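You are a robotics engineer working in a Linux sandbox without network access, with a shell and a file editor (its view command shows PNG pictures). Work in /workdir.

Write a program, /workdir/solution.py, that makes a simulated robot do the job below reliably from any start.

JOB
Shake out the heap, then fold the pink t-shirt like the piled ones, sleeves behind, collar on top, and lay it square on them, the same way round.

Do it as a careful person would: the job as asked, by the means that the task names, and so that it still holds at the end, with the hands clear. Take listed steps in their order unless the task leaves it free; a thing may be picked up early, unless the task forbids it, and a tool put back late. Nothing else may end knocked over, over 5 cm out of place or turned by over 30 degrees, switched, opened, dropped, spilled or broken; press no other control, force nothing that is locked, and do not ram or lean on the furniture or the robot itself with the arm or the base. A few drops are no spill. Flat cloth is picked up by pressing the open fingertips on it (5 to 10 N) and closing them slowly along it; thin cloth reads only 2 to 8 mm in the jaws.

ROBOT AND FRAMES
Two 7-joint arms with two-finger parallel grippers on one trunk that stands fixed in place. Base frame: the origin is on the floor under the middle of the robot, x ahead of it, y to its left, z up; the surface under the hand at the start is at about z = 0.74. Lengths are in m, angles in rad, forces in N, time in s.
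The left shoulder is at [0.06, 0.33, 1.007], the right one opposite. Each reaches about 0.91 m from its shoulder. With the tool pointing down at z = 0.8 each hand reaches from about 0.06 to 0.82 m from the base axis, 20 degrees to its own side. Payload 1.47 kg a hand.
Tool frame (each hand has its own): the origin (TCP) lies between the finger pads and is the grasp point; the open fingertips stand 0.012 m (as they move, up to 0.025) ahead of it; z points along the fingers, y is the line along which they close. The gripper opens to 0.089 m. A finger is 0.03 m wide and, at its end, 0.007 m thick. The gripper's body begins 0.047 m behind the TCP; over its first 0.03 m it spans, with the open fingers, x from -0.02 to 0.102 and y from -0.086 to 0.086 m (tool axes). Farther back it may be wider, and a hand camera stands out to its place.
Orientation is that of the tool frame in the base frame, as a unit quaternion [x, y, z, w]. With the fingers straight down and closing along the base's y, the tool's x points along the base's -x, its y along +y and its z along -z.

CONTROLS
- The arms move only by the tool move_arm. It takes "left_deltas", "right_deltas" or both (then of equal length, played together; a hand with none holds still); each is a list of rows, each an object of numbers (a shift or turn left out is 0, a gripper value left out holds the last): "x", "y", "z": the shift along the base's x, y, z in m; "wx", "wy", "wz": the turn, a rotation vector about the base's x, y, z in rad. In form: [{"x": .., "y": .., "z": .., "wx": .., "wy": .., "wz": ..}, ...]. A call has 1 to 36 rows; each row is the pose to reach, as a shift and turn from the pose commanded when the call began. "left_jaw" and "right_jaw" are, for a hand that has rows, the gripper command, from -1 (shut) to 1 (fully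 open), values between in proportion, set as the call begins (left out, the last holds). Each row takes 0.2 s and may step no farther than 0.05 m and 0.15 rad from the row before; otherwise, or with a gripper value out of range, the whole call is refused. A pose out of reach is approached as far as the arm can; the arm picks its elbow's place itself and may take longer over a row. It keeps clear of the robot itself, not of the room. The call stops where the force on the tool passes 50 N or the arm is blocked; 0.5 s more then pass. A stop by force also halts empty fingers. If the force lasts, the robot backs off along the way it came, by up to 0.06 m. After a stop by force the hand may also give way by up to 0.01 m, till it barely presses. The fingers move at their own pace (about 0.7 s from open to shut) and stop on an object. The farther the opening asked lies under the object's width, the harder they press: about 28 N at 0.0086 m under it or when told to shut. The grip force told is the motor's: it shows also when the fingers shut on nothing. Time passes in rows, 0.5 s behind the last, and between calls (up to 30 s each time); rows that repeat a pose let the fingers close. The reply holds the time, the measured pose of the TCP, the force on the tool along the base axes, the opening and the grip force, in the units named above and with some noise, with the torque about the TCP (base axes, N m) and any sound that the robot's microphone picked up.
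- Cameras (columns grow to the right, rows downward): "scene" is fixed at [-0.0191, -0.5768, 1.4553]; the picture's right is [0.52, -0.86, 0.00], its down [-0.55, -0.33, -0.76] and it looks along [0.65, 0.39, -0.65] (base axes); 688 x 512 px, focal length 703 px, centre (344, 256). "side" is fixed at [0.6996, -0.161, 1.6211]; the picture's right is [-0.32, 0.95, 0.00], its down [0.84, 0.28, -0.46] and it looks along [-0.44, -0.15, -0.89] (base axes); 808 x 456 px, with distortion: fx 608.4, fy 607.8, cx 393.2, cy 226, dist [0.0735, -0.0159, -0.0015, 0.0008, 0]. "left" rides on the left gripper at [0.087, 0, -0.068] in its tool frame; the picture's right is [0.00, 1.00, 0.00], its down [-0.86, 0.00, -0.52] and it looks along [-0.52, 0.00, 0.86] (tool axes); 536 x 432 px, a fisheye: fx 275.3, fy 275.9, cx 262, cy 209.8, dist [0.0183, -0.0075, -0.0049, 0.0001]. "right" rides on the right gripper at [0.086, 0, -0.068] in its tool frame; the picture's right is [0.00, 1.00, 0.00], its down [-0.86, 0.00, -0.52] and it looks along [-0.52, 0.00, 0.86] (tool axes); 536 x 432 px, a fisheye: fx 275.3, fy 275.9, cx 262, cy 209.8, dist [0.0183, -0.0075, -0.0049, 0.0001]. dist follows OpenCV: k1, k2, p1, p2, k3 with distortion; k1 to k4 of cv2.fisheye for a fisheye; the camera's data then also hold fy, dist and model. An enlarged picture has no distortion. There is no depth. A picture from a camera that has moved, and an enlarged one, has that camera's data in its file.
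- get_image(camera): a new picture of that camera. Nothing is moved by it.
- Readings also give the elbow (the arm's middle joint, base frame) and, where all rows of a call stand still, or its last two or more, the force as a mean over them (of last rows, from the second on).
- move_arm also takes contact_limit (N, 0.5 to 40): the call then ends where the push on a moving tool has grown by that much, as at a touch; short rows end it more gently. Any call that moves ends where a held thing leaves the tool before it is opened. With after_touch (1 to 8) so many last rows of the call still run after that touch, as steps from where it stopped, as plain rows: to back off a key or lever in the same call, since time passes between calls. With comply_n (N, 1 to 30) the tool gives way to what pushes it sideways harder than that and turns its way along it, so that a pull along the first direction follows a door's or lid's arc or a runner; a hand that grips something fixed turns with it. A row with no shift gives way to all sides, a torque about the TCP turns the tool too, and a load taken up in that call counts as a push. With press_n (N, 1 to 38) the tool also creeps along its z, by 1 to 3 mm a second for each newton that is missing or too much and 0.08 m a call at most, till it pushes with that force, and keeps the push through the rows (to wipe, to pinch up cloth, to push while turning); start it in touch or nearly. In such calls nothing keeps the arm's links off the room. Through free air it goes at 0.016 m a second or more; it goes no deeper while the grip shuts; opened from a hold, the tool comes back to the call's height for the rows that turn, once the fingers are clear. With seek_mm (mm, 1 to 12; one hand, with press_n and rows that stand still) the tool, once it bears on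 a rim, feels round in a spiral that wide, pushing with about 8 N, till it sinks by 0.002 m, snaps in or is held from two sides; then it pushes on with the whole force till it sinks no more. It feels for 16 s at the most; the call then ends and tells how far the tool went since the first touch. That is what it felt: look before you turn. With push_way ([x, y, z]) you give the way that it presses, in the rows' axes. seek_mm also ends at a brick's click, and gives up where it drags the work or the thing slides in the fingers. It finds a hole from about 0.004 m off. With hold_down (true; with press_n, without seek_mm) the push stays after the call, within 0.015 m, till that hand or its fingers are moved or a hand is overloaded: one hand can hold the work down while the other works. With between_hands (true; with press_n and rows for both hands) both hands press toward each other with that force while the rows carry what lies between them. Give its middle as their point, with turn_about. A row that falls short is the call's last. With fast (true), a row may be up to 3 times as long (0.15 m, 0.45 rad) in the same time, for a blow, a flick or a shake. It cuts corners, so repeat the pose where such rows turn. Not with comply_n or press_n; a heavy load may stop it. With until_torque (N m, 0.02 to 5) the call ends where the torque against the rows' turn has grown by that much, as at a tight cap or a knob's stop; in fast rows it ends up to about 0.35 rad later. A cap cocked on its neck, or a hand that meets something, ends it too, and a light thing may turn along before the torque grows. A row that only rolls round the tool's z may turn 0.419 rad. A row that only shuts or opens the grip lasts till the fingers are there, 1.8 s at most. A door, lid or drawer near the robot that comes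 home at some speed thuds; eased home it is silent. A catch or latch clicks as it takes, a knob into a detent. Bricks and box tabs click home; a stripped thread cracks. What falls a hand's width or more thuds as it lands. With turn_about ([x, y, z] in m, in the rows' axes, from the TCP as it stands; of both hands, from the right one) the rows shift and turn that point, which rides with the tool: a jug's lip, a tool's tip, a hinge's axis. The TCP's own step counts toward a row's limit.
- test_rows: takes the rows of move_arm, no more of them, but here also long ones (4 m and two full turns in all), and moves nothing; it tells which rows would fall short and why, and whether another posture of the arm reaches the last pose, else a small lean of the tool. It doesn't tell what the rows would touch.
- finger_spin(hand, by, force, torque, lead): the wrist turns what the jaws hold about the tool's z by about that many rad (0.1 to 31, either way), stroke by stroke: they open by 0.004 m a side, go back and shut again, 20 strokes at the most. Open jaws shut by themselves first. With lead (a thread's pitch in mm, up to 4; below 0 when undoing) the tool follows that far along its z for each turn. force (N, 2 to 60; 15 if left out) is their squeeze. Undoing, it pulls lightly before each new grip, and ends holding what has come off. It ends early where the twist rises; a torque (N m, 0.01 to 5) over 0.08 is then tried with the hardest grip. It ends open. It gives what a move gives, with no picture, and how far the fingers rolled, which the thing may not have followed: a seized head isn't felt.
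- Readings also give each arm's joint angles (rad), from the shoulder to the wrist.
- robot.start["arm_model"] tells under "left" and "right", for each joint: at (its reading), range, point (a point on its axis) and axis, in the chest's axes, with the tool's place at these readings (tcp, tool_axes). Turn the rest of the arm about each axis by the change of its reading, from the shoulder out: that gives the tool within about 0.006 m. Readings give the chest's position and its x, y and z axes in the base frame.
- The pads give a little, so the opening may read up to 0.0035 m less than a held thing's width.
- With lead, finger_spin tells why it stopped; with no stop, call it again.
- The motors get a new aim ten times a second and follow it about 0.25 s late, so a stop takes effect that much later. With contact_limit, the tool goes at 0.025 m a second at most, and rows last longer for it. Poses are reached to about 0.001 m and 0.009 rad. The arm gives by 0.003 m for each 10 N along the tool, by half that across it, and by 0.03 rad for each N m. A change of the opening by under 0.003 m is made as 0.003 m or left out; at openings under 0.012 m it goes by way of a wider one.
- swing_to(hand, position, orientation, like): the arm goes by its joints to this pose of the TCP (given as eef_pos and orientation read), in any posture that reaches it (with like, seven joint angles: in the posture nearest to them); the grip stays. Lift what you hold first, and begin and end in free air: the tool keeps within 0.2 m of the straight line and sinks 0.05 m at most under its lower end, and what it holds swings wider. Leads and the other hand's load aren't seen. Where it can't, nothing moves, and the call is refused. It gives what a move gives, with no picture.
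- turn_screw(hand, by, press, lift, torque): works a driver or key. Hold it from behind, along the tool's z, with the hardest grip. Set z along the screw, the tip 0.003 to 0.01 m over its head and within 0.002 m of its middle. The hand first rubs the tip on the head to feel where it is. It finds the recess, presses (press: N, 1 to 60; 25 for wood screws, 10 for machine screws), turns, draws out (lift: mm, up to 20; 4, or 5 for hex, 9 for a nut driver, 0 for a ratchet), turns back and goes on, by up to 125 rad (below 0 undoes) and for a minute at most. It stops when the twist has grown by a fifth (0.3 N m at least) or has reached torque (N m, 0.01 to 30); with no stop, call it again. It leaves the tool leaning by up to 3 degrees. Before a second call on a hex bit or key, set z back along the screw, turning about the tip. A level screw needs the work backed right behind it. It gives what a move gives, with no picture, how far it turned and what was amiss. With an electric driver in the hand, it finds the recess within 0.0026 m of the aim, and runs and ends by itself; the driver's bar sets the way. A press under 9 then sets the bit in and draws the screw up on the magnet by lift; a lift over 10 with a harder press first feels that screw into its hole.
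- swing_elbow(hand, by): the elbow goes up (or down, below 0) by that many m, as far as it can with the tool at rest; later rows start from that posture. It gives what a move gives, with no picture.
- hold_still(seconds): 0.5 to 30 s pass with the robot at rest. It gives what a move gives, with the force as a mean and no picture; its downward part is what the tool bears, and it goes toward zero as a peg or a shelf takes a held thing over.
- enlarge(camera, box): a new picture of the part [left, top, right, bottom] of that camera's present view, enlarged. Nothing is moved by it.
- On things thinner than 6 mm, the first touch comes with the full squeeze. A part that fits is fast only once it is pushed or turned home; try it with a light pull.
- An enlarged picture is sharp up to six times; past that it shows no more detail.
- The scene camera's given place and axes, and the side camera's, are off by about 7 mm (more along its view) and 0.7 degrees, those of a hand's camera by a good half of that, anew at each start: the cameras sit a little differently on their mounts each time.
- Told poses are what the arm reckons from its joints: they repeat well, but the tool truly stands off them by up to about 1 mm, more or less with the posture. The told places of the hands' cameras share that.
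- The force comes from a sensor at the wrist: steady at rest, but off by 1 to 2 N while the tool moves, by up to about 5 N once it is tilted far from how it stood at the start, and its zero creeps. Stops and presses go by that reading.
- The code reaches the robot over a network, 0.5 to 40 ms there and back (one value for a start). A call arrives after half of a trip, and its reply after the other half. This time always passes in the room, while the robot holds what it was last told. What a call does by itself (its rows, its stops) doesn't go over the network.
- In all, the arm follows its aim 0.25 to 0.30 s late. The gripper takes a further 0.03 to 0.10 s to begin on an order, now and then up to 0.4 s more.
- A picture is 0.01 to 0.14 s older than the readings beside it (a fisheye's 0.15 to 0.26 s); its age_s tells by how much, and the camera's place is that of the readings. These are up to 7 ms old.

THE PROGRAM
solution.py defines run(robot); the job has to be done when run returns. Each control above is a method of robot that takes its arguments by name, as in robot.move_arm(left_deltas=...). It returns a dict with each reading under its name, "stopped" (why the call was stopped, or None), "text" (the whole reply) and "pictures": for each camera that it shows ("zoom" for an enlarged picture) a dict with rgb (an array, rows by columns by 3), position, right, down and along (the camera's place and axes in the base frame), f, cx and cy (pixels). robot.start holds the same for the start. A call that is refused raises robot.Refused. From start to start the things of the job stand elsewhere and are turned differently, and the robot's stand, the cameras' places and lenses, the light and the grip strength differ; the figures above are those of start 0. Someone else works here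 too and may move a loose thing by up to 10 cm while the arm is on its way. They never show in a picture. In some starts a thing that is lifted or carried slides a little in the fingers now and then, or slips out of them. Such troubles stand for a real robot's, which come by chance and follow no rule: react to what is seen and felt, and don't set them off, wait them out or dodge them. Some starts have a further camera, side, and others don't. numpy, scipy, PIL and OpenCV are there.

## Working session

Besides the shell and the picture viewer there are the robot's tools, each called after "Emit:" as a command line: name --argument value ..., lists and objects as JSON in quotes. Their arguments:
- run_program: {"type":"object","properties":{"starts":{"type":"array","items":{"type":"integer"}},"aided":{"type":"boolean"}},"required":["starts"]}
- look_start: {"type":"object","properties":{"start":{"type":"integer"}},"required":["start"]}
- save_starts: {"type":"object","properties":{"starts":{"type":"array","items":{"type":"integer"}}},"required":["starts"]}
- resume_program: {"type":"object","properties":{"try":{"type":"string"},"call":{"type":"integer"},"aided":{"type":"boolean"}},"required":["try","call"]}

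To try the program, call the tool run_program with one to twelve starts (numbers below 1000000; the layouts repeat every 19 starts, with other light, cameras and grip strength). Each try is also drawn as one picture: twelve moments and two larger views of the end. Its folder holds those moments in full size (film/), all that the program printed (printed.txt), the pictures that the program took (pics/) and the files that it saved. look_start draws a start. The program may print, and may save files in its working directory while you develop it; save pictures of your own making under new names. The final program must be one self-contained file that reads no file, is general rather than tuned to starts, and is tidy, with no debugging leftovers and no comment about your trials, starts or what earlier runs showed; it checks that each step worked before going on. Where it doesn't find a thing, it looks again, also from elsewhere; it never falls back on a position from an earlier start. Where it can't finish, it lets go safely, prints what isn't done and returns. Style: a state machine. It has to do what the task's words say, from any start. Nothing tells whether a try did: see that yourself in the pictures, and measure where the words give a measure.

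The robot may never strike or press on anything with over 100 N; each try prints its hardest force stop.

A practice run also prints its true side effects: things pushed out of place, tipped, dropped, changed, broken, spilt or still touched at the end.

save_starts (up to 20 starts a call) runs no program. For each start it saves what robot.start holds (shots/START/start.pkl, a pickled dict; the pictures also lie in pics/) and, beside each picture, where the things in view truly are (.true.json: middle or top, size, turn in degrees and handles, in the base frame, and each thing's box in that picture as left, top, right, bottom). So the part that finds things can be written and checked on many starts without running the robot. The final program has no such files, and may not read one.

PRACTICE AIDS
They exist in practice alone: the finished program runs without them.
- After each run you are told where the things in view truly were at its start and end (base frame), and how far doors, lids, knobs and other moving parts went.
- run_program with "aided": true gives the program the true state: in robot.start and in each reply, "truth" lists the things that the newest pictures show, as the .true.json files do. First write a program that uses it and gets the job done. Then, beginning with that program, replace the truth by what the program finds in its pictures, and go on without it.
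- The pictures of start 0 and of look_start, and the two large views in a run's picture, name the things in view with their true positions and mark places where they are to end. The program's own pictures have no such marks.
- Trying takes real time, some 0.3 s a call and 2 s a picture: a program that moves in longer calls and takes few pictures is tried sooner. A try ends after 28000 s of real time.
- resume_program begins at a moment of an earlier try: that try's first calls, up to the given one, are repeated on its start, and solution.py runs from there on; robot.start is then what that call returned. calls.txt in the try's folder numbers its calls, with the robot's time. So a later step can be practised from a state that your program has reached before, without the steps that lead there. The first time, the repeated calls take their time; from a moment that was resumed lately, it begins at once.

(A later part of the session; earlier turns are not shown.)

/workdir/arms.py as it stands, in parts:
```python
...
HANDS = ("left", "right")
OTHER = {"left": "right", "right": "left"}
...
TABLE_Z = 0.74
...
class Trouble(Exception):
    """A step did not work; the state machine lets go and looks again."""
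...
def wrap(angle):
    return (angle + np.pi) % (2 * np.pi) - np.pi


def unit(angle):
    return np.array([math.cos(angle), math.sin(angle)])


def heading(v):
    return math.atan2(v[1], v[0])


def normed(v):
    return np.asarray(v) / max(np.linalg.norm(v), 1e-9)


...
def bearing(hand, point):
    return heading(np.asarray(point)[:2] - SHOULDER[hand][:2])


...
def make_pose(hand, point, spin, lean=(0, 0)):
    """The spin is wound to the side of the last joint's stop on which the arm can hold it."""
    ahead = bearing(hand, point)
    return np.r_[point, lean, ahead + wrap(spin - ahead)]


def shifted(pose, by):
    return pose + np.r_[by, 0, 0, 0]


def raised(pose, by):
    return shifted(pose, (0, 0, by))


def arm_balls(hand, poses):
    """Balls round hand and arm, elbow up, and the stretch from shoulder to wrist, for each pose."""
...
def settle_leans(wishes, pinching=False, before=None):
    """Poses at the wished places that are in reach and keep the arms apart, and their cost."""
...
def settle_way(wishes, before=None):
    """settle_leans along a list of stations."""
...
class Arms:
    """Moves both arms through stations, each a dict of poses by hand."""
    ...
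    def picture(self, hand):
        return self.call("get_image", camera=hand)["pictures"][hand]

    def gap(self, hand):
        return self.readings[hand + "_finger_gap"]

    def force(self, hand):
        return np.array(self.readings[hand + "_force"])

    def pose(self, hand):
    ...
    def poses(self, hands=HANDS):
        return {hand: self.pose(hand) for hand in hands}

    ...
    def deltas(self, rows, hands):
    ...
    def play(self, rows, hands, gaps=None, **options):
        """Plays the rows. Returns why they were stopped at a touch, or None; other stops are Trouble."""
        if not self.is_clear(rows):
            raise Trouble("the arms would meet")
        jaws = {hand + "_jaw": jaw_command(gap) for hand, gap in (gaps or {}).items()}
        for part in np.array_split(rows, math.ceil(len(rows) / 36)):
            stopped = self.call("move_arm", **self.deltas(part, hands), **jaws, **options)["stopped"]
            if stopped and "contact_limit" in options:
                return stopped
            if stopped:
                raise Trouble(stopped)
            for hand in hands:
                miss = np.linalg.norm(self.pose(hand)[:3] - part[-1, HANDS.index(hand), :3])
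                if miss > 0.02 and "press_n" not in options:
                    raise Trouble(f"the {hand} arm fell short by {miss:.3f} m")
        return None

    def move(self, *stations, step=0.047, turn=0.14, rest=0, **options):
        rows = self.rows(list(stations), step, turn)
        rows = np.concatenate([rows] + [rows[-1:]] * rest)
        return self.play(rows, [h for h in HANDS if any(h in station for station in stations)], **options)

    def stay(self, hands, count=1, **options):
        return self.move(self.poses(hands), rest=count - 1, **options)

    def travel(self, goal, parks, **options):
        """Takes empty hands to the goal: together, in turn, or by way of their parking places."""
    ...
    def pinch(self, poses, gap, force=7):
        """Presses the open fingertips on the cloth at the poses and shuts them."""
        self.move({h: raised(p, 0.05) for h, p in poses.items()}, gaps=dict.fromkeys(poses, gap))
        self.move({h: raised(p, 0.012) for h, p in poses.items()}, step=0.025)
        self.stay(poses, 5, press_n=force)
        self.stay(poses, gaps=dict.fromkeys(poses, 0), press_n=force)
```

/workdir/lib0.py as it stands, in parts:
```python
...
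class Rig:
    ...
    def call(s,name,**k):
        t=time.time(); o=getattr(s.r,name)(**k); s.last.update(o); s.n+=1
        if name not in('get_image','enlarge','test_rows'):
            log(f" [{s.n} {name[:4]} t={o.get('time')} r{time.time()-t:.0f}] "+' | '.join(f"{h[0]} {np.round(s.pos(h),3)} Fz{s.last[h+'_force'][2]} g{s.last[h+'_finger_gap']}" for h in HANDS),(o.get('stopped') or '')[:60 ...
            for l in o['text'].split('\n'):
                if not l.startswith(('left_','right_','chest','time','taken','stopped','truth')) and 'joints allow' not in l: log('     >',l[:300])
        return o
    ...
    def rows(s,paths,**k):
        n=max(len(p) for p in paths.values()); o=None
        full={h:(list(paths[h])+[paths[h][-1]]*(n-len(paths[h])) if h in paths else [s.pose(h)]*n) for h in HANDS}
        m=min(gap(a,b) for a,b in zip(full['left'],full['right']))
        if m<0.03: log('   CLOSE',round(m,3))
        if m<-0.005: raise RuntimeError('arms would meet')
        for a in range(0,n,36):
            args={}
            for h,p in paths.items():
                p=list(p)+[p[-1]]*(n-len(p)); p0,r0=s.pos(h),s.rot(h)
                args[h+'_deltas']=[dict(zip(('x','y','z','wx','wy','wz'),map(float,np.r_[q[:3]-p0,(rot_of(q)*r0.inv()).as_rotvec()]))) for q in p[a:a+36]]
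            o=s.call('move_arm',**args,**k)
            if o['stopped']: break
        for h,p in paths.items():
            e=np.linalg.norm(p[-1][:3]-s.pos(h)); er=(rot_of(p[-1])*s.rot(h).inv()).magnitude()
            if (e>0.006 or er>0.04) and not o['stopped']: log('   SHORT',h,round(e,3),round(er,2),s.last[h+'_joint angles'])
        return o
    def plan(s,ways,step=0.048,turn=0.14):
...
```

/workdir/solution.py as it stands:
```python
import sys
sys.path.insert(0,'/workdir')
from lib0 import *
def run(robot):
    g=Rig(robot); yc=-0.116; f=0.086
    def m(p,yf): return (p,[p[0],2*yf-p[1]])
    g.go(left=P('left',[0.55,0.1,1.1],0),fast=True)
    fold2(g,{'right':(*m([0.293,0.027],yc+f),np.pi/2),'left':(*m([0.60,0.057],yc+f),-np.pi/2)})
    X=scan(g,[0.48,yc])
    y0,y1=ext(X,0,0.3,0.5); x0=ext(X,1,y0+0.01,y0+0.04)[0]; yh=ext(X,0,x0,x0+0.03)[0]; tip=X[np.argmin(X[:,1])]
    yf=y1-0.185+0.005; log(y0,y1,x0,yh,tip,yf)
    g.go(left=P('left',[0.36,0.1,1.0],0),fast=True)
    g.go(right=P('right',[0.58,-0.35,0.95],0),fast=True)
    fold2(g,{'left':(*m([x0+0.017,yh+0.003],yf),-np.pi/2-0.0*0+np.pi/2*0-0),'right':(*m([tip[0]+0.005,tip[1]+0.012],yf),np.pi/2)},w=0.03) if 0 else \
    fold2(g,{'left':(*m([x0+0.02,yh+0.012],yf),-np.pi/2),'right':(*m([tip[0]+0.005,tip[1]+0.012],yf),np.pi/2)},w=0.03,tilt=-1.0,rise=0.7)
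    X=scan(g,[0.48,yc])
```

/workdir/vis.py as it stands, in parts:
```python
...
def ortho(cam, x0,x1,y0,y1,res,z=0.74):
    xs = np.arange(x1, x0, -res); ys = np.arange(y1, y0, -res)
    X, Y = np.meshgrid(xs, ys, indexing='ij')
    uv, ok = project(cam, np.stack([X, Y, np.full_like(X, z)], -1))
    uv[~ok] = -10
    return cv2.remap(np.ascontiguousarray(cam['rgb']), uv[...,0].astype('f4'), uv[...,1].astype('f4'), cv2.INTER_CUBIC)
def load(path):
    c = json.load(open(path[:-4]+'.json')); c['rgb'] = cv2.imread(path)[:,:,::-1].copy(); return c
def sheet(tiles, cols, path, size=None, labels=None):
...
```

View /workdir/v/a.jpg

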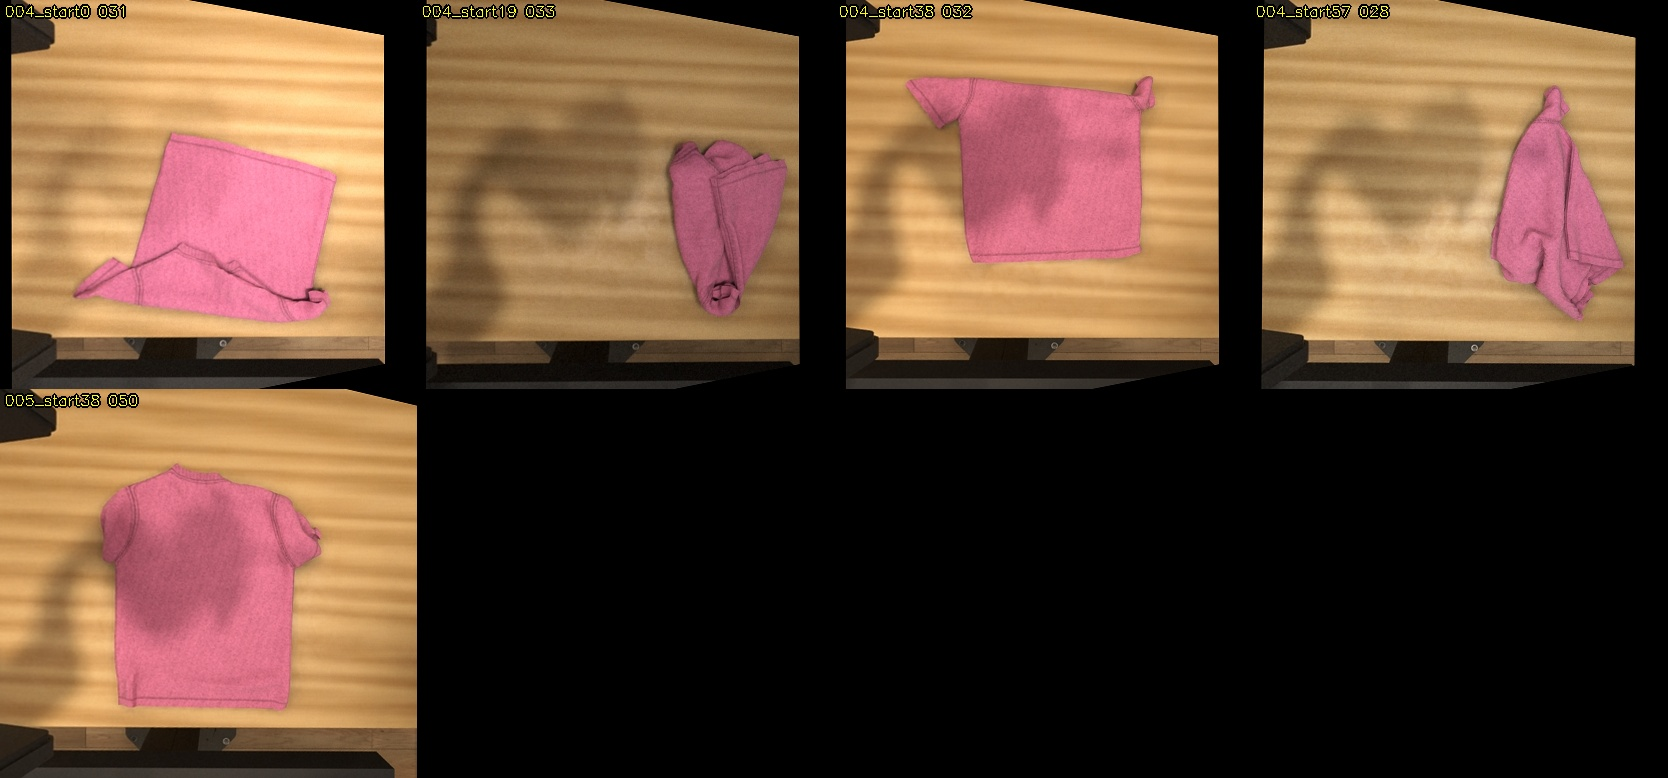

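```bash
cd /workdir && python - <<'E'
from vis import *
import glob
T=[];L=[]
for f in ['runs/005_start38/pics/050_zoom.png']+sorted(glob.glob('runs/00[6-9]*/pics/*zoom.png')):
    T.append(ortho(load(f),0.2,0.8,-0.42,0.18,0.0015,0.745)); L.append(f[5:16]+f.split('/')[-1][:3])
sheet(T,4,'v/b.jpg',None,L)
E
cat runs/004_start0/solution.py; cat runs/005_start38/solution.py; cat runs/004_start0/log.txt | cut -c1-200
```

```text
import sys
sys.path.insert(0,'/workdir')
from lib0 import *
def run(robot):
    g=Rig(robot); t=g.truth(); n=startno()//19
    c=np.array(t['centre']); C=np.array(t['corners'])
    d=c[:2]-C[2,:2]; d/=np.linalg.norm(d); p=C[2,:2]+d*0.025
    h='right'
    q=P(h,np.r_[p,0.95],pinch_spin(h,ang(d),azim(h,p)))
    g.go(right=q,left=PARK['left'],fast=True)
    pinch(g,{h:q})
    q=g.pose(h)
    g.go(right=[up(q,0.25),Q(h,[0.5,0.1,1.25],0.)])
    g.go(right=[Q(h,[0.5,0.1,1.17],0.),Q(h,[0.5,-0.1,0.9],0.),Q(h,[0.5,-0.33,0.80],0.)])
    g.go(left=view('left',[0.5,0.03]),fast=True)
    g.look('left'); t=g.truth()
    O=np.array(t['own_corners']); k=[2,1][n%2]
    d=np.mean(O[:,:2],0)-O[k,:2]; d/=np.linalg.norm(d); p=O[k,:2]+d*0.018
    q=P('left',np.r_[p,0.9],pinch_spin('left',ang(d),np.pi/2))
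    pinch(g,{'left':q},w=0.04)
    D=[0.37,0.38][n%2]; yc=-0.1
    def both(x,z,D=D): return dict(left=Q('left',[x,yc+D/2,z],q[5]),right=Q('right',[x,yc-D/2,z],0.))
    def seq(*w): return {h:[both(*a)[h] for a in w] for h in HANDS}
    g.go(**seq((0.55,1.0,D-0.04),(0.62,1.2,D-0.02)))
    for DD in (D,D+0.015,D+0.03):
        g.go(**both(0.62,1.2,DD),hold=2); log(g.last['left_force'],g.last['right_force'])
        if abs(g.last['left_force'][1]-g.last['right_force'][1])>3: break
    D=DD
    g.look('left'); g.look('scene'); g.truth()
    g.go(**seq(*[(0.62,1.08,D),(0.62,1.08,D),(0.62,1.2,D),(0.62,1.2,D)]*2),fast=True)
    if n//2==0: g.go(**seq((0.68,1.12,D),(0.66,1.05,D),(0.45,0.84,D),(0.32,0.78,D)))
    else: g.go(**seq((0.33,1.15,D),(0.33,1.05,D),(0.54,0.84,D),(0.68,0.78,D)))
    g.jaw(left=0,right=0)
    g.go(left=up(g.pose('left'),0.1),right=up(g.pose('right'),0.1))
    g.go(left=view('left',[0.5,yc],spin=-np.pi/2),right=PARK['right'],fast=True,left_jaw=1)
    g.look('left'); g.truth()
    g.call('enlarge',camera='left',box=[130,10,400,260])
import sys
sys.path.insert(0,'/workdir')
from lib0 import *
def run(robot):
    g=Rig(robot); g.look('left'); t=g.truth()
    O=np.array(t['own_corners'])[:,:2]; qs={}
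    for h,k in (('left',1),('right',0)):
        e=O[1-k]-O[k]; e/=np.linalg.norm(e); n=np.array([e[1],-e[0]]); n*=np.sign(n@(O[2]-O[k]))
        p=O[k]+e*0.018+n*0.018
        qs[h]=P(h,np.r_[p,0.9],0.)
    g.go(**{h:up(q,0.05) for h,q in qs.items()},fast=True)
    pinch(g,qs,w=0.035)
    D=np.linalg.norm(qs['left'][:2]-qs['right'][:2]); yc=-0.12
    def both(x,z,D=D): return dict(left=Q('left',[x,yc+D/2,z],0.),right=Q('right',[x,yc-D/2,z],0.))
    def seq(*w): return {h:[both(*a)[h] for a in w] for h in HANDS}
    g.go(**seq((0.5,1.0),(0.62,1.22)),hold=2); log(g.last['left_force'],g.last['right_force'])
    g.look('scene'); g.truth()
    g.go(**seq((0.70,1.17),(0.68,1.10),(0.45,0.86),(0.30,0.78)))
    g.jaw(left=0,right=0)
    g.go(left=up(g.pose('left'),0.1),right=up(g.pose('right'),0.1))
    survey(g,[0.48,yc],spin=-np.pi/2)
   truth {'own_corners': [[0.572, -0.425, 0.741], [0.543, -0.364, 0.741], [0.525, -0.326, 0.745], [0.614, -0.496, 0.741]], 'neck': [0.565, -0.302, 0.741], 'lies_open': 0.23, 'top_z': 0.813}
 [1 move t=3.6 r2] l [0.36  0.419 1.1  ] Fz-0.1 g0.0888 | r [ 0.627 -0.499  0.951] Fz-0.2 g0.0888 
 [2 move t=5.8 r6] l [0.36  0.419 1.1  ] Fz0.0 g0.0888 | r [ 0.629 -0.496  0.785] Fz0.1 g0.0452 
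 [3 move t=7.5 r9] l [0.36  0.419 1.1  ] Fz0.2 g0.0888 | r [ 0.63  -0.497  0.768] Fz1.8 g0.0452 stopped in row 3 (right hand): the force on the tool changed
 [4 move t=9.3 r11] l [0.36  0.419 1.1  ] Fz0.0 g0.0888 | r [ 0.63  -0.498  0.77 ] Fz6.7 g0.006 
 [5 move t=13.9 r35] l [0.36  0.419 1.1  ] Fz0.1 g0.0888 | r [0.5   0.101 1.245] Fz-1.0 g0.0056 
 [6 move t=17.8 r31] l [0.36  0.419 1.1  ] Fz0.0 g0.0888 | r [ 0.499 -0.33   0.8  ] Fz0.3 g0.0052 
 [7 move t=20.1 r16] l [0.46  0.059 1.219] Fz-0.1 g0.0888 | r [ 0.499 -0.33   0.8  ] Fz-0.2 g0.0052 
   truth {'own_corners': [[0.541, -0.106, 0.76], [0.482, -0.094, 0.741], [0.379, 0.06, 0.752], [0.493, -0.328, 0.764]], 'neck': [0.511, -0.135, 0.768], 'lies_open': 0.32, 'top_z': 0.798}
 [9 move t=25.5 r37] l [0.386 0.044 0.785] Fz0.1 g0.0396 | r [ 0.499 -0.33   0.8  ] Fz-0.1 g0.0052 
 [10 move t=27.2 r11] l [0.388 0.043 0.768] Fz2.3 g0.04 | r [ 0.499 -0.33   0.8  ] Fz-0.1 g0.0052 stopped in row 3 (left hand): the force on the tool changed 
 [11 move t=28.8 r12] l [0.388 0.043 0.768] Fz6.6 g0.0032 | r [ 0.499 -0.33   0.8  ] Fz-0.1 g0.0052 
 [12 move t=31.8 r21] l [0.619 0.076 1.197] Fz-0.2 g0.0032 | r [ 0.62  -0.274  1.2  ] Fz-0.3 g0.0052 
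 [13 move t=33.0 r7] l [0.621 0.085 1.199] Fz-0.3 g0.0032 | r [ 0.62  -0.285  1.2  ] Fz-0.4 g0.0056 
[0.1, -0.1, -0.3] [0.1, 0.4, -0.4]
 [14 move t=34.2 r7] l [0.62  0.092 1.2  ] Fz-0.3 g0.0032 | r [ 0.62  -0.293  1.2  ] Fz-0.1 g0.0056 
[0.1, -0.1, -0.3] [0.2, 0.3, -0.1]
 [15 move t=35.4 r7] l [0.62 0.1  1.2 ] Fz-0.1 g0.0032 | r [ 0.621 -0.3    1.2  ] Fz-0.4 g0.0056 
[0.1, -0.4, -0.1] [0.0, 1.0, -0.4]
   truth {'own_corners': [[0.602, -0.314, 0.91], [0.611, -0.032, 0.868], [0.615, 0.115, 1.186], [0.62, -0.298, 1.163]], 'neck': [0.631, -0.115, 1.094], 'lies_open': 0.15, 'top_z': 1.199}
 [18 move t=38.0 r16] l [0.62 0.1  1.2 ] Fz-1.0 g0.0032 | r [ 0.62 -0.3   1.2 ] Fz-0.8 g0.0056 
 [19 move t=42.4 r33] l [0.32  0.099 0.781] Fz0.0 g0.0032 | r [ 0.32  -0.299  0.781] Fz0.1 g0.0056 
 [20 move t=44.0 r10] l [0.32  0.099 0.781] Fz-0.1 g0.0448 | r [ 0.321 -0.3    0.78 ] Fz0.0 g0.0444 
 [21 move t=45.2 r6] l [0.32  0.099 0.881] Fz-0.4 g0.0448 | r [ 0.32 -0.3   0.88] Fz0.1 g0.0444 
 [22 move t=47.9 r5] l [ 0.5   -0.049  1.221] Fz0.0 g0.0888 | r [ 0.36  -0.5    1.101] Fz-0.2 g0.0444 
   truth {'own_corners': [[0.529, -0.348, 0.75], [0.606, -0.061, 0.746], [0.316, 0.119, 0.758], [0.315, -0.3, 0.755]], 'neck': [0.388, -0.124, 0.75], 'lies_open': 0.69, 'top_z': 0.781}
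```

View /workdir/v/b.jpg

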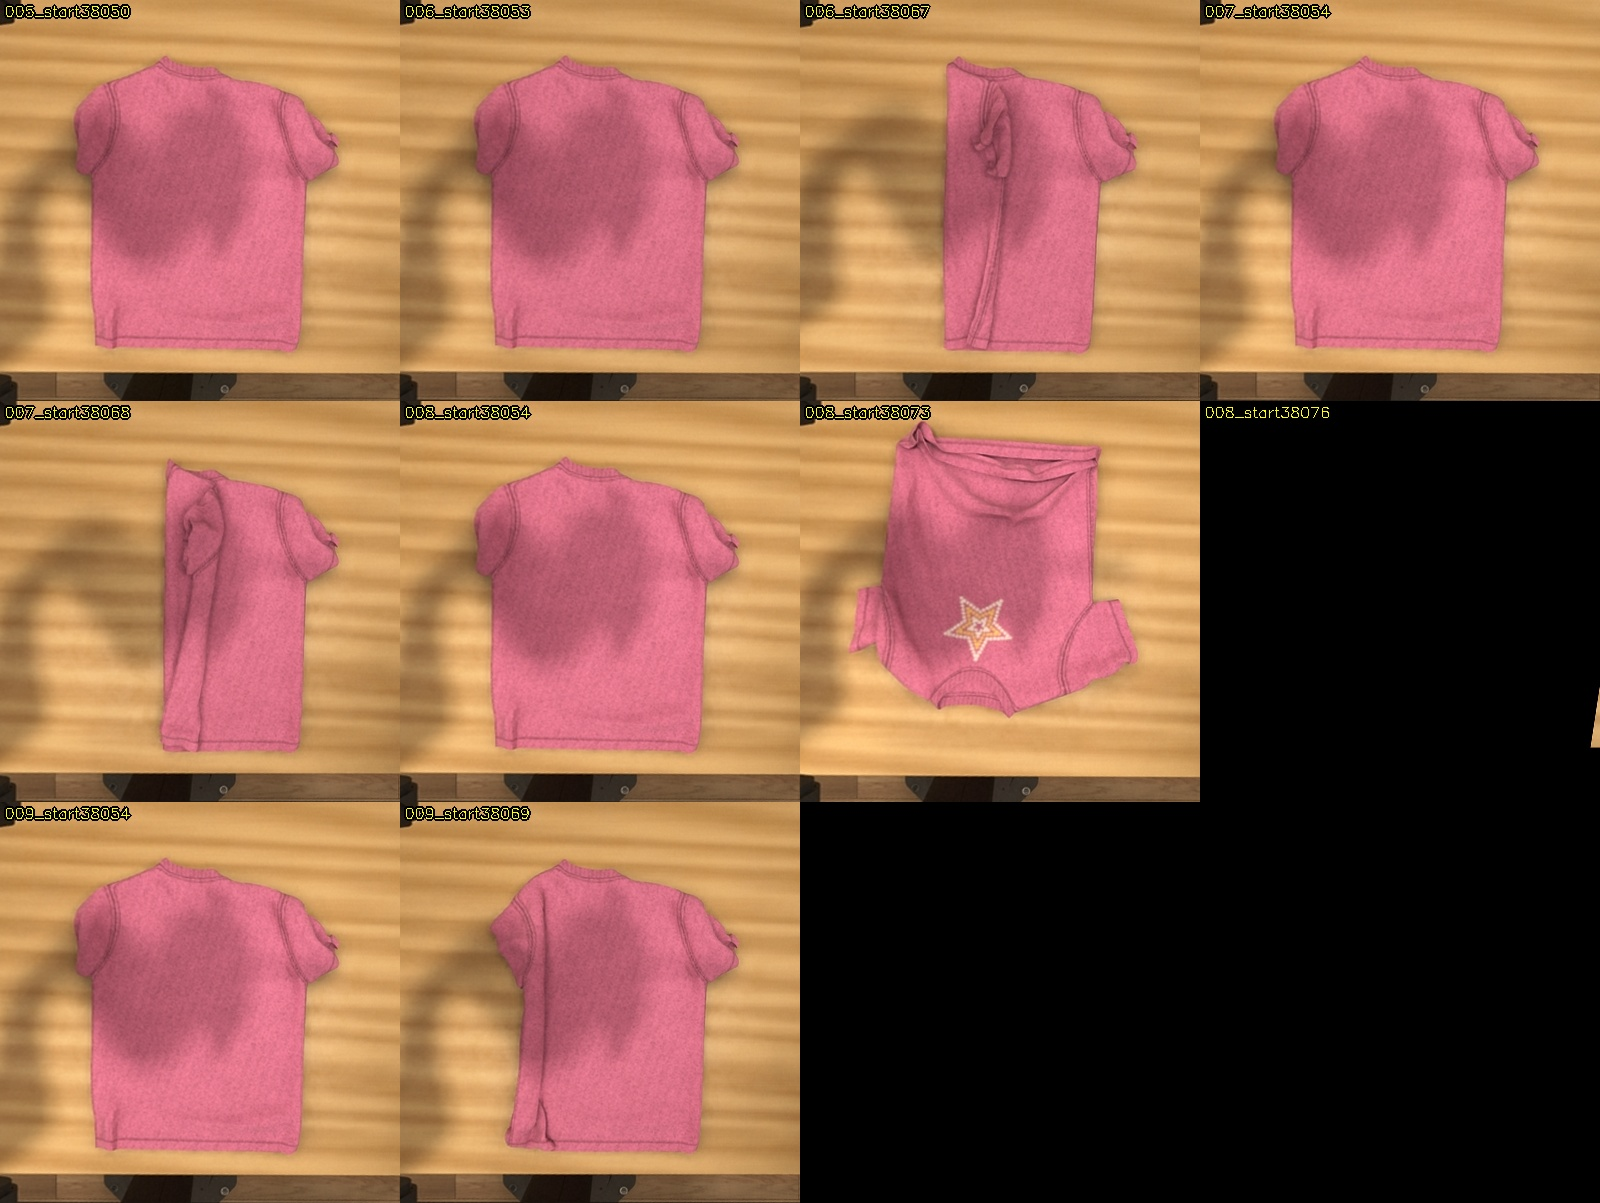

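```bash
cd /workdir && cat > acts.py <<'E'
from arms import *
import itertools

PARK = {"left": make_pose("left", [0.36, 0.40, 1.05], 0.0), "right": make_pose("right", [0.36, -0.48, 1.05], 0.0)}


def wish(point, height, spin, lean=(0, 0)):
    return np.r_[point[:2], TABLE_Z + height, lean, spin]


def wound(hand, track):
    """The track with its spins wound to the middle of the last joint's range, and what that costs."""
    off = track[:, 5] - np.array([bearing(hand, pose) for pose in track])
    turns = round((off.max() + off.min()) / (4 * np.pi)) * 2 * np.pi
    worst = np.abs(off - turns).max()
    if worst > 2.75:
        raise Trouble("the wrist does not turn that far")
    return track - [0, 0, 0, 0, 0, turns], 0.25 * max(worst - 1.5, 0) ** 2


def hold_plans(tracks, hands=HANDS):
    """Ways to pinch at the head of each track and follow it, as (cost, stations), the best first."""
    plans = []
    for order in itertools.permutations(hands, len(tracks)):
        for flips in itertools.product((0, np.pi), repeat=len(tracks)):
            try:
                held = {hand: wound(hand, np.array(track) + [0, 0, 0, 0, 0, flip])
                        for hand, track, flip in zip(order, tracks, flips)}
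                wishes = [{hand: held[hand][0][k] for hand in order} for k in range(len(tracks[0]))]
                first, pinch_cost = settle_leans(wishes[0], pinching=True)
                way, way_cost = settle_way(wishes[1:], first)
            except Trouble:
                continue
            plans.append((pinch_cost + way_cost + sum(cost for _, cost in held.values()), [first] + way))
    return sorted(plans, key=lambda plan: plan[0])


def reachable(arms, stations):
    hands = list(stations[0])
    now = arms.poses()
    rows = np.array([[{**now, **station}[hand] for hand in HANDS] for station in stations])
    return "fall short" not in arms.call("test_rows", **arms.deltas(rows, hands))["text"]


def lay_tracks(points, outward, end, way, flip, length=0.41):
    """Two points of an edge are lifted, turned and drawn along the way till their middle is at end."""
    middle, half = np.mean(points, 0), (points[0] - points[1]) / 2
    turn = wrap(heading(way) + np.pi * flip - heading(outward))
    start = end - (length + 0.09) * way
    first = middle - 0.15 * outward
    path = [(middle, 0.003, 0), (middle - 0.04 * outward, 0.12, 0), (first, 0.33, 0)]
    path += [(first + (start - first) * k, length + 0.04, turn * k) for k in (0.33, 0.67, 1)]
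    path += [(end - 0.28 * way, 0.22, turn), (end - 0.08 * way, 0.04, turn), (end, 0.012, turn)]
    spin = heading(half) + np.pi / 2
    return [[wish(at + side * np.linalg.norm(half) * unit(heading(half) + by), height, spin + by)
             for at, height, by in path] for side in (1, -1)]
E
cat > dev.py <<'E'
import os,time,sys
import numpy as np
import arms
from arms import *
from acts import *
from vis import ortho, project
np.set_printoptions(suppress=True,precision=3,linewidth=200)
_log=None
def log(*a):
    global _log
    if _log is None: _log=open('log.txt','a')
    print(*a,file=_log,flush=True)
def startno(): return int(os.getcwd().split('start')[-1].split('_')[0])
def runno(): return int(os.path.basename(os.getcwd()).split('_')[0])
def instrument(A):
    inner=A.call; A.n=0
    def call(s,name,**k):
        t=time.time(); o=inner(s,name,**k); A.n+=1
        if name=='move_arm':
            ee=[np.linalg.norm(arm_balls(h,s.pose(h)[None])[0][0,16]-s.readings[h+'_elbow']) for h in HANDS]
            log(f"[{A.n} t={o.get('time')} r{time.time()-t:.0f}] "+' | '.join(f"{h[0]}{s.pose(h)[:3]} {np.round(s.pose(h)[3:],1)} F{s.readings[h+'_force'][2]} g{s.gap(h)} e{e:.2f}" for h,e in zip(HANDS,ee) if h+'_deltas' in k),(o.get('stopped') or '')[:90])
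            for l in o['text'].split('\n'):
                if not l.startswith(('left_','right_','chest','time','taken','stopped','truth')) and 'joints allow' not in l: log('     >',l[:300], [s.readings[h+'_joint angles'] for h in HANDS] if 'reach' in l else '')
        elif name in('get_image','enlarge'):
            t=truth(s)
            log(f'[{A.n} pic]',{k:t[k] for k in('own_corners','neck','lies_open','top_z') if k in t} if t else '')
        elif name=='test_rows': log(f'[{A.n} test]',o['text'][:300].replace('\n',' '))
        return o
    A.call=call
def truth(s,name='pink'):
    T=s.readings.get('truth',[]); T=T if isinstance(T,list) else T.get('things',[])
    for t in T:
        if name in t['name']: return t
def pink(rgb):
    L=np.log(cv2.GaussianBlur(rgb,(0,0),0.8).astype('f4')+4); a=L[...,0]-L[...,1]; b=L[...,2]-L[...,1]
    return (a+b>0.36)&(b>-0.12)&(a-b>0.04)&(rgb[...,0]>35)
def cloud(cam,z=0.745,res=0.0015):
    m=pink(ortho(cam,0.1,1.0,-0.95,0.65,res,z)); m=cv2.morphologyEx(m.astype('u1'),cv2.MORPH_OPEN,np.ones((3,3)))
    n,lab,st,_=cv2.connectedComponentsWithStats(m); m=ndimage.binary_fill_holes(lab==1+np.argmax(st[1:,4]))
    i,j=np.nonzero(m); return np.c_[1.0-i*res,0.65-j*res]
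def view(h,c,z=1.18,spin=None):
    spin=bearing(h,c) if spin is None else spin
    return make_pose(h,np.r_[np.asarray(c)[:2]-0.05*unit(spin),z],spin,0.25*unit(spin))
def scan(g,c,h='left',spin=None,z=0.745,zc=1.18,box=[110,0,420,280]):
    g.travel({h:view(h,c,zc,spin),OTHER[h]:PARK[OTHER[h]]},PARK,gaps={h:0.09},rest=1,fast=True,step=0.1,turn=0.35)
    cam=g.call('enlarge',camera=h,box=box)['pictures']['zoom']
    return cloud(cam,z)
def ext(X,k,lo,hi):
    m=(X[:,k]>lo)&(X[:,k]<hi); return X[m,1-k].min(),X[m,1-k].max()
def take(g,tracks,gap,hands=HANDS):
    plans=hold_plans(tracks,hands); log('plans',[round(c,2) for c,_ in plans])
    for c,way in plans:
        top={h:raised(p,0.1) for h,p in way[0].items()}
        if reachable(g,[top]+way): break
    else: raise Trouble('no plan')
    g.travel({**PARK,**top},PARK,fast=True,step=0.1,turn=0.35,gaps=dict.fromkeys(top,gap))
    g.pinch(way[0],gap)
    return way[1:]
def let_go(g,hands,gap=0.03,by=(0,0)):
    g.stay(hands,gaps=dict.fromkeys(hands,gap))
    g.move({h:shifted(g.pose(h),np.r_[by,0.015]) for h in hands},{h:shifted(g.pose(h),np.r_[by,0.1]) for h in hands})
E
python - <<'E'
import sys; sys.path.insert(0,'/workdir')
from dev import *
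import time
P=np.array([[0.675,-0.003],[0.662,-0.225]])
for th in (90,105,120,-90,-105,-120,75,-75):
  for flip in (0,1):
    d=unit(math.radians(th)); t=time.time()
    pl=hold_plans(lay_tracks(P,np.array([1.,0]),np.array([0.47,-0.08])+0.17*d,d,flip))
    print(th,flip,[round(c,2) for c,_ in pl],round(time.time()-t,2))
d=unit(math.radians(90))
for s in hold_plans(lay_tracks(P,np.array([1.,0]),np.array([0.47,-0.08])+0.17*d,d,0))[0][1]: print(s)
E
```

```text
90 0 [np.float64(0.62), np.float64(0.77)] 0.73
90 1 [] 0.06
105 0 [np.float64(0.94)] 0.16
105 1 [] 0.05
120 0 [np.float64(1.23)] 0.09
120 1 [] 0.03
-90 0 [np.float64(0.54)] 0.1
-90 1 [np.float64(0.48), np.float64(0.54)] 0.19
-105 0 [] 0.0
-105 1 [np.float64(0.37), np.float64(0.55)] 0.18
-120 0 [] 0.0
-120 1 [np.float64(0.3), np.float64(0.57)] 0.2
75 0 [np.float64(0.43), np.float64(0.68)] 0.16
75 1 [] 0.0
-75 0 [np.float64(0.36)] 0.07
-75 1 [np.float64(0.53)] 0.09
{'left': array([ 0.675, -0.003,  0.743,  0.05 , -0.003, -0.058]), 'right': array([ 0.662, -0.225,  0.743,  0.   , -0.   , -0.058])}
{'left': array([ 0.635, -0.003,  0.86 ,  0.   ,  0.   , -0.058]), 'right': array([ 0.622, -0.225,  0.86 ,  0.   ,  0.   , -0.058])}
{'left': array([ 0.525, -0.003,  1.07 ,  0.   ,  0.   , -0.058]), 'right': array([ 0.512, -0.225,  1.07 ,  0.   ,  0.   , -0.058])}
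{'left': array([ 0.453, -0.112,  1.19 ,  0.15 , -0.2  ,  0.46 ]), 'right': array([ 0.552, -0.311,  1.19 ,  0.   ,  0.   ,  0.46 ])}
{'left': array([ 0.393, -0.252,  1.19 ,  0.15 , -0.45 ,  0.994]), 'right': array([ 0.579, -0.373,  1.19 ,  0.1  ,  0.05 ,  0.994])}
{'left': array([ 0.359, -0.403,  1.19 ,  0.   , -0.9  ,  1.512]), 'right': array([ 0.581, -0.416,  1.19 ,  0.25 ,  0.4  ,  1.512])}
{'left': array([ 0.359, -0.183,  0.96 ,  0.   , -0.3  ,  1.512]), 'right': array([ 0.581, -0.197,  0.96 ,  0.05 ,  0.15 ,  1.512])}
{'left': array([ 0.359,  0.017,  0.78 ,  0.05 , -0.1  ,  1.512]), 'right': array([0.581, 0.003, 0.78 , 0.   , 0.05 , 1.512])}
{'left': array([ 0.359,  0.097,  0.752,  0.05 , -0.05 ,  1.512]), 'right': array([0.581, 0.083, 0.752, 0.   , 0.05 , 1.512])}
```

```bash
cd /workdir && cat > solution.py <<'E'
import sys
sys.path.insert(0,'/workdir')
from dev import *
instrument(Arms)
def run(robot):
    g=Arms(robot)
    P=np.array([[0.675,-0.003],[0.660,-0.228]]); d=unit(math.radians(90)); c=np.array([0.48,-0.08])
    way=take(g,lay_tracks(P,np.array([1.,0]),c+0.17*d,d,0),0.03)
    g.move(*way[:5]); g.picture('scene'); log(g.force('left'),g.force('right'))
    g.move(*way[5:])
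    let_go(g,HANDS)
    scan(g,c,'left',0.)
E
```

```text
(no output)
```

Emit:
resume_program --try "005_start38" --call 38 --aided true

```text
start 38: the program ran to its end; ended at 108 s after 13 calls; force stops 0; side effects: none; picture: runs/010_start38/film.png
truly, at the start (base frame, m): pink t-shirt middle [0.555, -0.417, 0.766], its own corners (two of the hem, then the upper outer ends) [[0.572, -0.425, 0.741], [0.543, -0.365, 0.741], [0.525, -0.327, 0.745], [0.614, -0.496, 0.741]], the middle of its top edge [0.565, -0.302, 0.741], 23% lying open; folded teal t-shirt middle [0.441, -0.633, 0.771], turned -89.0 degrees; folded purple t-shirt middle [0.448, -0.632, 0.75], turned -90.0 degrees
truly, at the end (base frame, m): pink t-shirt middle [0.477, -0.08, 0.746], its own corners (two of the hem, then the upper outer ends) [[0.633, -0.302, 0.751], [0.332, -0.306, 0.748], [0.368, 0.007, 0.741], [0.604, -0.017, 0.741]], the middle of its top edge [0.477, 0.117, 0.742], 86% lying open; folded teal t-shirt middle [0.441, -0.633, 0.771], turned -89.0 degrees; folded purple t-shirt middle [0.448, -0.632, 0.75], turned -90.0 degrees
```

```bash
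cd /workdir && cat runs/010*/log.txt | cut -c1-260; python - <<'E'
from vis import *
import glob
F=sorted(glob.glob('runs/010*/pics/*.png')); print(F)
T=[ortho(load(F[-1]),0.2,0.8,-0.42,0.18,0.001,0.745),load(F[-2])['rgb']]
sheet(T,2,'v/a.jpg',(600,600))
E
```

```text
plans [np.float64(0.62), np.float64(0.77)]
[1 test] every row is in reach
[2 t=83.0 r2] l[ 0.675 -0.003  0.844] [ 0.  -0.  -0.1] F-0.1 g0.0299 e0.04 | r[ 0.66  -0.229  0.844] [ 0.  -0.  -0.1] F0.1 g0.0296 e0.12 
[3 t=84.7 r1] l[ 0.675 -0.003  0.793] [ 0.  -0.  -0.1] F0.0 g0.0299 e0.05 | r[ 0.66  -0.227  0.792] [-0.   0.  -0.1] F0.0 g0.0296 e0.12 
[4 t=85.8 r2] l[ 0.676 -0.003  0.755] [ 0.  -0.  -0.1] F-0.3 g0.0299 e0.05 | r[ 0.66  -0.228  0.755] [ 0.   0.  -0.1] F-0.2 g0.0296 e0.12 
[5 t=87.3 r7] l[ 0.677 -0.003  0.743] [ 0.  -0.  -0.1] F4.7 g0.0299 e0.05 | r[ 0.66  -0.228  0.743] [ 0.   0.  -0.1] F4.7 g0.0296 e0.12 
[6 t=92.8 r34] l[ 0.677 -0.004  0.742] [ 0.1 -0.  -0.1] F7.5 g0.0039 e0.05 | r[ 0.661 -0.226  0.743] [ 0.   0.  -0.1] F7.5 g0.0036 e0.12 
[7 t=99.2 r40] l[ 0.367 -0.401  1.184] [ 0.  -0.9  1.5] F-1.1 g0.0036 e0.03 | r[ 0.591 -0.419  1.186] [0.4 0.3 1.5] F-0.1 g0.0031 e0.15 
[8 pic] {'own_corners': [[0.55, -0.498, 0.822], [0.366, -0.45, 0.811], [0.371, -0.369, 1.073], [0.619, -0.412, 1.082]], 'neck': [0.478, -0.386, 1.174], 'lies_open': 0.15, 'top_z': 1.2}
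[ 1.1 -0.6 -1.1] [-1.5  0.6 -0.1]
[9 t=102.9 r20] l[0.368 0.097 0.753] [ 0.1 -0.1  1.5] F-0.4 g0.0031 e0.01 | r[0.591 0.083 0.751] [0.  0.  1.5] F0.0 g0.0031 e0.10 
[10 t=104.1 r5] l[0.368 0.097 0.753] [ 0.  -0.1  1.5] F0.1 g0.0304 e0.01 | r[0.593 0.083 0.752] [0.  0.1 1.5] F0.3 g0.0304 e0.10 
[11 t=106.0 r4] l[0.367 0.097 0.853] [ 0.  -0.1  1.5] F-0.2 g0.0304 e0.03 | r[0.593 0.081 0.851] [0.  0.1 1.5] F0.1 g0.0304 e0.09 
[12 t=108.3 r2] l[ 0.43  -0.081  1.18 ] [ 0.3 -0.   0. ] F0.3 g0.0884 e0.02 | r[ 0.359 -0.48   1.05 ] [-0.  0.  0.] F0.0 g0.0304 e0.08 
[13 pic] {'own_corners': [[0.633, -0.302, 0.751], [0.332, -0.306, 0.748], [0.368, 0.007, 0.741], [0.604, -0.017, 0.741]], 'neck': [0.477, 0.117, 0.742], 'lies_open': 0.86, 'top_z': 0.768}
['runs/010_start38/pics/054_zoom.png', 'runs/010_start38/pics/065_scene.png', 'runs/010_start38/pics/071_zoom.png']
```

View /workdir/v/a.jpg

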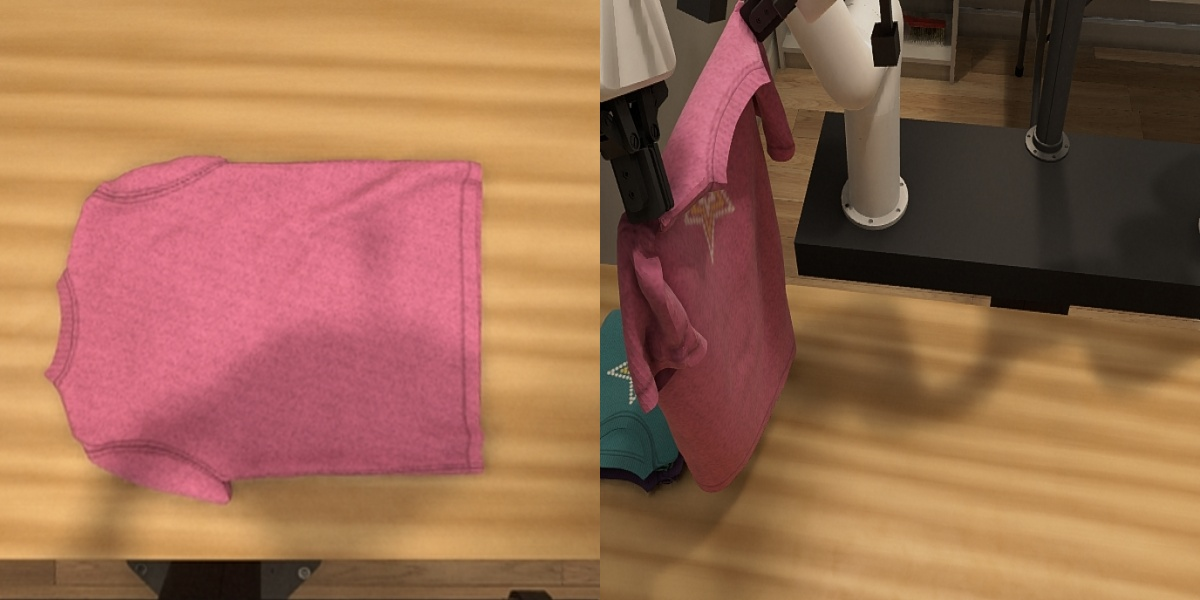

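```bash
cd /workdir && cat runs/010*/calls.txt | tail -8 | cut -c1-150; cat >> acts.py <<'E'


def fold_track(start, end, spin, first_lean, last_lean, last_height=0.014, rise=0.85):
    """Half a circle from start over to end; the fingers turn from pointing ahead to pointing back."""
    way, radius = normed(end - start), np.linalg.norm(end - start) / 2
    return [wish(start + way * radius * (1 - math.cos(k * np.pi)),
                 0.003 + (last_height - 0.003) * k + rise * radius * math.sin(k * np.pi), spin,
                 way * (first_lean + (last_lean - first_lean) * k)) for k in np.linspace(0, 1, 7)]
E
cat > solution.py <<'E'
import sys
sys.path.insert(0,'/workdir')
from dev import *
instrument(Arms)
def side(g,pts,xf,l0,l1):
    tr=[fold_track(np.array(p),np.array([2*xf-p[0],p[1]]),0.,l0,l1) for p in pts]
    way=take(g,tr,0.03)
    g.move(*way,step=0.03)
    let_go(g,HANDS,0.02,(np.sign(xf-pts[0][0])*0.02,0))
def run(robot):
    g=Arms(robot); c=np.array([0.48,-0.08])
    side(g,[(0.634,-0.282),(0.634,0.025)],0.568,0,-0.9)
    scan(g,c,'left',0.)
    side(g,[(0.332,-0.282),(0.328,0.03)],0.392,0.5,-0.7)
    scan(g,c,'left',0.)
E
cat > last.py <<'E'
import sys,glob,os
from vis import *
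# last.py run res x0 x1 y0 y1 z : ortho of the new zoom pics of a resumed run
d=glob.glob('runs/%03d*'%int(sys.argv[1]))[0]; a=[float(x) for x in sys.argv[2:]] or [0.001,0.25,0.72,-0.37,0.18,0.745]
F=sorted(glob.glob(d+'/pics/*.png')); n0=int(os.path.basename(F[0])[:3])
T=[];L=[]
for f in F:
    c=load(f)
    if 'zoom' in f: T.append(ortho(c,*a[1:5],a[0],a[5]))
    else: T.append(c['rgb'])
    L.append(os.path.basename(f))
h,w=[t for t,l in zip(T,L) if 'zoom' in l][0].shape[:2]
sheet(T,min(len(T),3),'v/a.jpg',(w,h),L)
E
```

```text
44 92.8 s move_arm
45 99.2 s move_arm
46 99.2 s get_image
47 102.9 s move_arm
48 104.1 s move_arm
49 106.0 s move_arm
50 108.3 s move_arm
51 108.4 s enlarge
```

Emit:
resume_program --try "010_start38" --call 50 --aided true

```text
start 38: the program ran to its end; ended at 150 s after 22 calls; force stops 0; side effects: none; picture: runs/011_start38/film.png
truly, at the start (base frame, m): pink t-shirt middle [0.555, -0.417, 0.766], its own corners (two of the hem, then the upper outer ends) [[0.572, -0.425, 0.741], [0.543, -0.365, 0.741], [0.525, -0.327, 0.745], [0.614, -0.496, 0.741]], the middle of its top edge [0.565, -0.302, 0.741], 23% lying open; folded teal t-shirt middle [0.441, -0.633, 0.771], turned -89.0 degrees; folded purple t-shirt middle [0.448, -0.632, 0.75], turned -90.0 degrees
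truly, at the end (base frame, m): pink t-shirt middle [0.478, -0.079, 0.75], its own corners (two of the hem, then the upper outer ends) [[0.502, -0.3, 0.767], [0.45, -0.295, 0.758], [0.427, 0.022, 0.756], [0.539, 0.002, 0.752]], the middle of its top edge [0.475, 0.119, 0.742], 40% lying open; folded teal t-shirt middle [0.441, -0.633, 0.771], turned -89.0 degrees; folded purple t-shirt middle [0.448, -0.632, 0.75], turned -90.0 degrees
```

```bash
cd /workdir; cat runs/011*/log.txt | cut -c1-260; python last.py 11
```

```text
plans [np.float64(0.02), np.float64(0.38)]
[1 test] every row is in reach
[2 t=110.1 r1] l[0.634 0.023 0.848] [ 0. -0. -0.] F2.1 g0.0304 e0.04 | r[ 0.634 -0.282  0.844] [-0.  0. -0.] F0.5 g0.0304 e0.09 
[3 t=111.0 r1] l[0.634 0.027 0.789] [-0.  0.  0.] F0.3 g0.0304 e0.05 | r[ 0.634 -0.282  0.792] [ 0.  0. -0.] F0.4 g0.0304 e0.10 
[4 t=112.0 r3] l[0.634 0.025 0.754] [-0.  0.  0.] F0.2 g0.0304 e0.05 | r[ 0.634 -0.282  0.754] [-0. -0.  0.] F-0.1 g0.0304 e0.10 
[5 t=113.5 r10] l[0.635 0.024 0.743] [-0.  0.  0.] F5.2 g0.0304 e0.05 | r[ 0.634 -0.282  0.743] [ 0. -0.  0.] F5.4 g0.0304 e0.10 
[6 t=119.1 r43] l[0.635 0.023 0.743] [0. 0. 0.] F7.0 g0.0047 e0.05 | r[ 0.635 -0.281  0.743] [ 0. -0.  0.] F6.0 g0.0036 e0.10 
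[7 t=121.8 r19] l[0.505 0.026 0.758] [ 0.9 -0.   0. ] F16.4 g0.0039 e0.06 | r[ 0.504 -0.283  0.755] [0.9 0.  0. ] F10.6 g0.0031 e0.13 
[8 t=124.2 r17] l[0.505 0.025 0.761] [ 0.9 -0.   0. ] F1.6 g0.02 e0.06 | r[ 0.503 -0.282  0.757] [0.9 0.  0. ] F1.7 g0.02 e0.13 
[9 t=126.2 r9] l[0.481 0.026 0.849] [0.8 0.  0. ] F1.0 g0.0203 e0.04 | r[ 0.481 -0.283  0.85 ] [0.8 0.  0. ] F0.1 g0.02 e0.05 
[10 t=129.0 r3] l[ 0.429 -0.08   1.179] [ 0.3  0.  -0. ] F0.2 g0.0889 e0.00 | r[ 0.36  -0.48   1.049] [ 0.  0. -0.] F0.1 g0.02 e0.16 
[11 pic] {'own_corners': [[0.503, -0.3, 0.768], [0.337, -0.307, 0.748], [0.368, 0.007, 0.741], [0.537, 0.003, 0.753]], 'neck': [0.476, 0.12, 0.742], 'lies_open': 0.63, 'top_z': 0.784}
plans [np.float64(0.29), np.float64(0.53), np.float64(2.11), np.float64(2.34)]
[12 test] every row is in reach
[13 t=132.6 r2] l[0.329 0.031 0.843] [ 0.5  0.  -0. ] F1.0 g0.0304 e0.01 | r[ 0.331 -0.283  0.843] [-0. -0.  0.] F0.3 g0.0299 e0.22 
[14 t=134.3 r1] l[0.327 0.03  0.793] [ 0.5 -0.   0. ] F0.3 g0.0304 e0.01 | r[ 0.332 -0.282  0.793] [ 0. -0. -0.] F0.1 g0.0299 e0.20 
[15 t=135.2 r3] l[0.328 0.03  0.755] [0.5 0.  0. ] F0.4 g0.0304 e0.03 | r[ 0.332 -0.282  0.755] [-0. -0. -0.] F0.5 g0.0299 e0.18 
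[16 t=136.8 r7] l[0.332 0.029 0.749] [ 0.5 -0.   0. ] F5.6 g0.0304 e0.03 | r[ 0.332 -0.282  0.745] [ 0. -0.  0.] F0.3 g0.0299 e0.18 
[17 t=142.3 r30] l[0.334 0.028 0.749] [ 0.5 -0.  -0. ] F7.2 g0.0039 e0.03 | r[ 0.333 -0.281  0.742] [ 0.  0. -0.] F8.8 g0.0031 e0.17 
[18 t=144.8 r13] l[0.456 0.032 0.753] [-0.5  0.  -0. ] F3.2 g0.0039 e0.02 | r[ 0.451 -0.282  0.752] [-0.5  0.  -0. ] F1.2 g0.0029 e0.22 
[19 t=146.7 r12] l[0.457 0.031 0.753] [-0.5  0.  -0. ] F0.2 g0.0195 e0.02 | r[ 0.451 -0.282  0.752] [-0.5  0.   0. ] F1.9 g0.0195 e0.22 
[20 t=148.0 r6] l[0.475 0.032 0.851] [-0.5  0.  -0. ] F-0.5 g0.02 e0.01 | r[ 0.472 -0.282  0.852] [-0.5  0.   0. ] F0.0 g0.02 e0.18 
[21 t=149.8 r2] l[ 0.43 -0.08  1.18] [0.2 0.  0. ] F0.3 g0.0889 e0.01 | r[ 0.359 -0.481  1.05 ] [-0.  0. -0.] F-0.5 g0.02 e0.17 
[22 pic] {'own_corners': [[0.502, -0.3, 0.767], [0.45, -0.295, 0.758], [0.427, 0.022, 0.756], [0.539, 0.002, 0.752]], 'neck': [0.475, 0.119, 0.742], 'lies_open': 0.4, 'top_z': 0.786}
```

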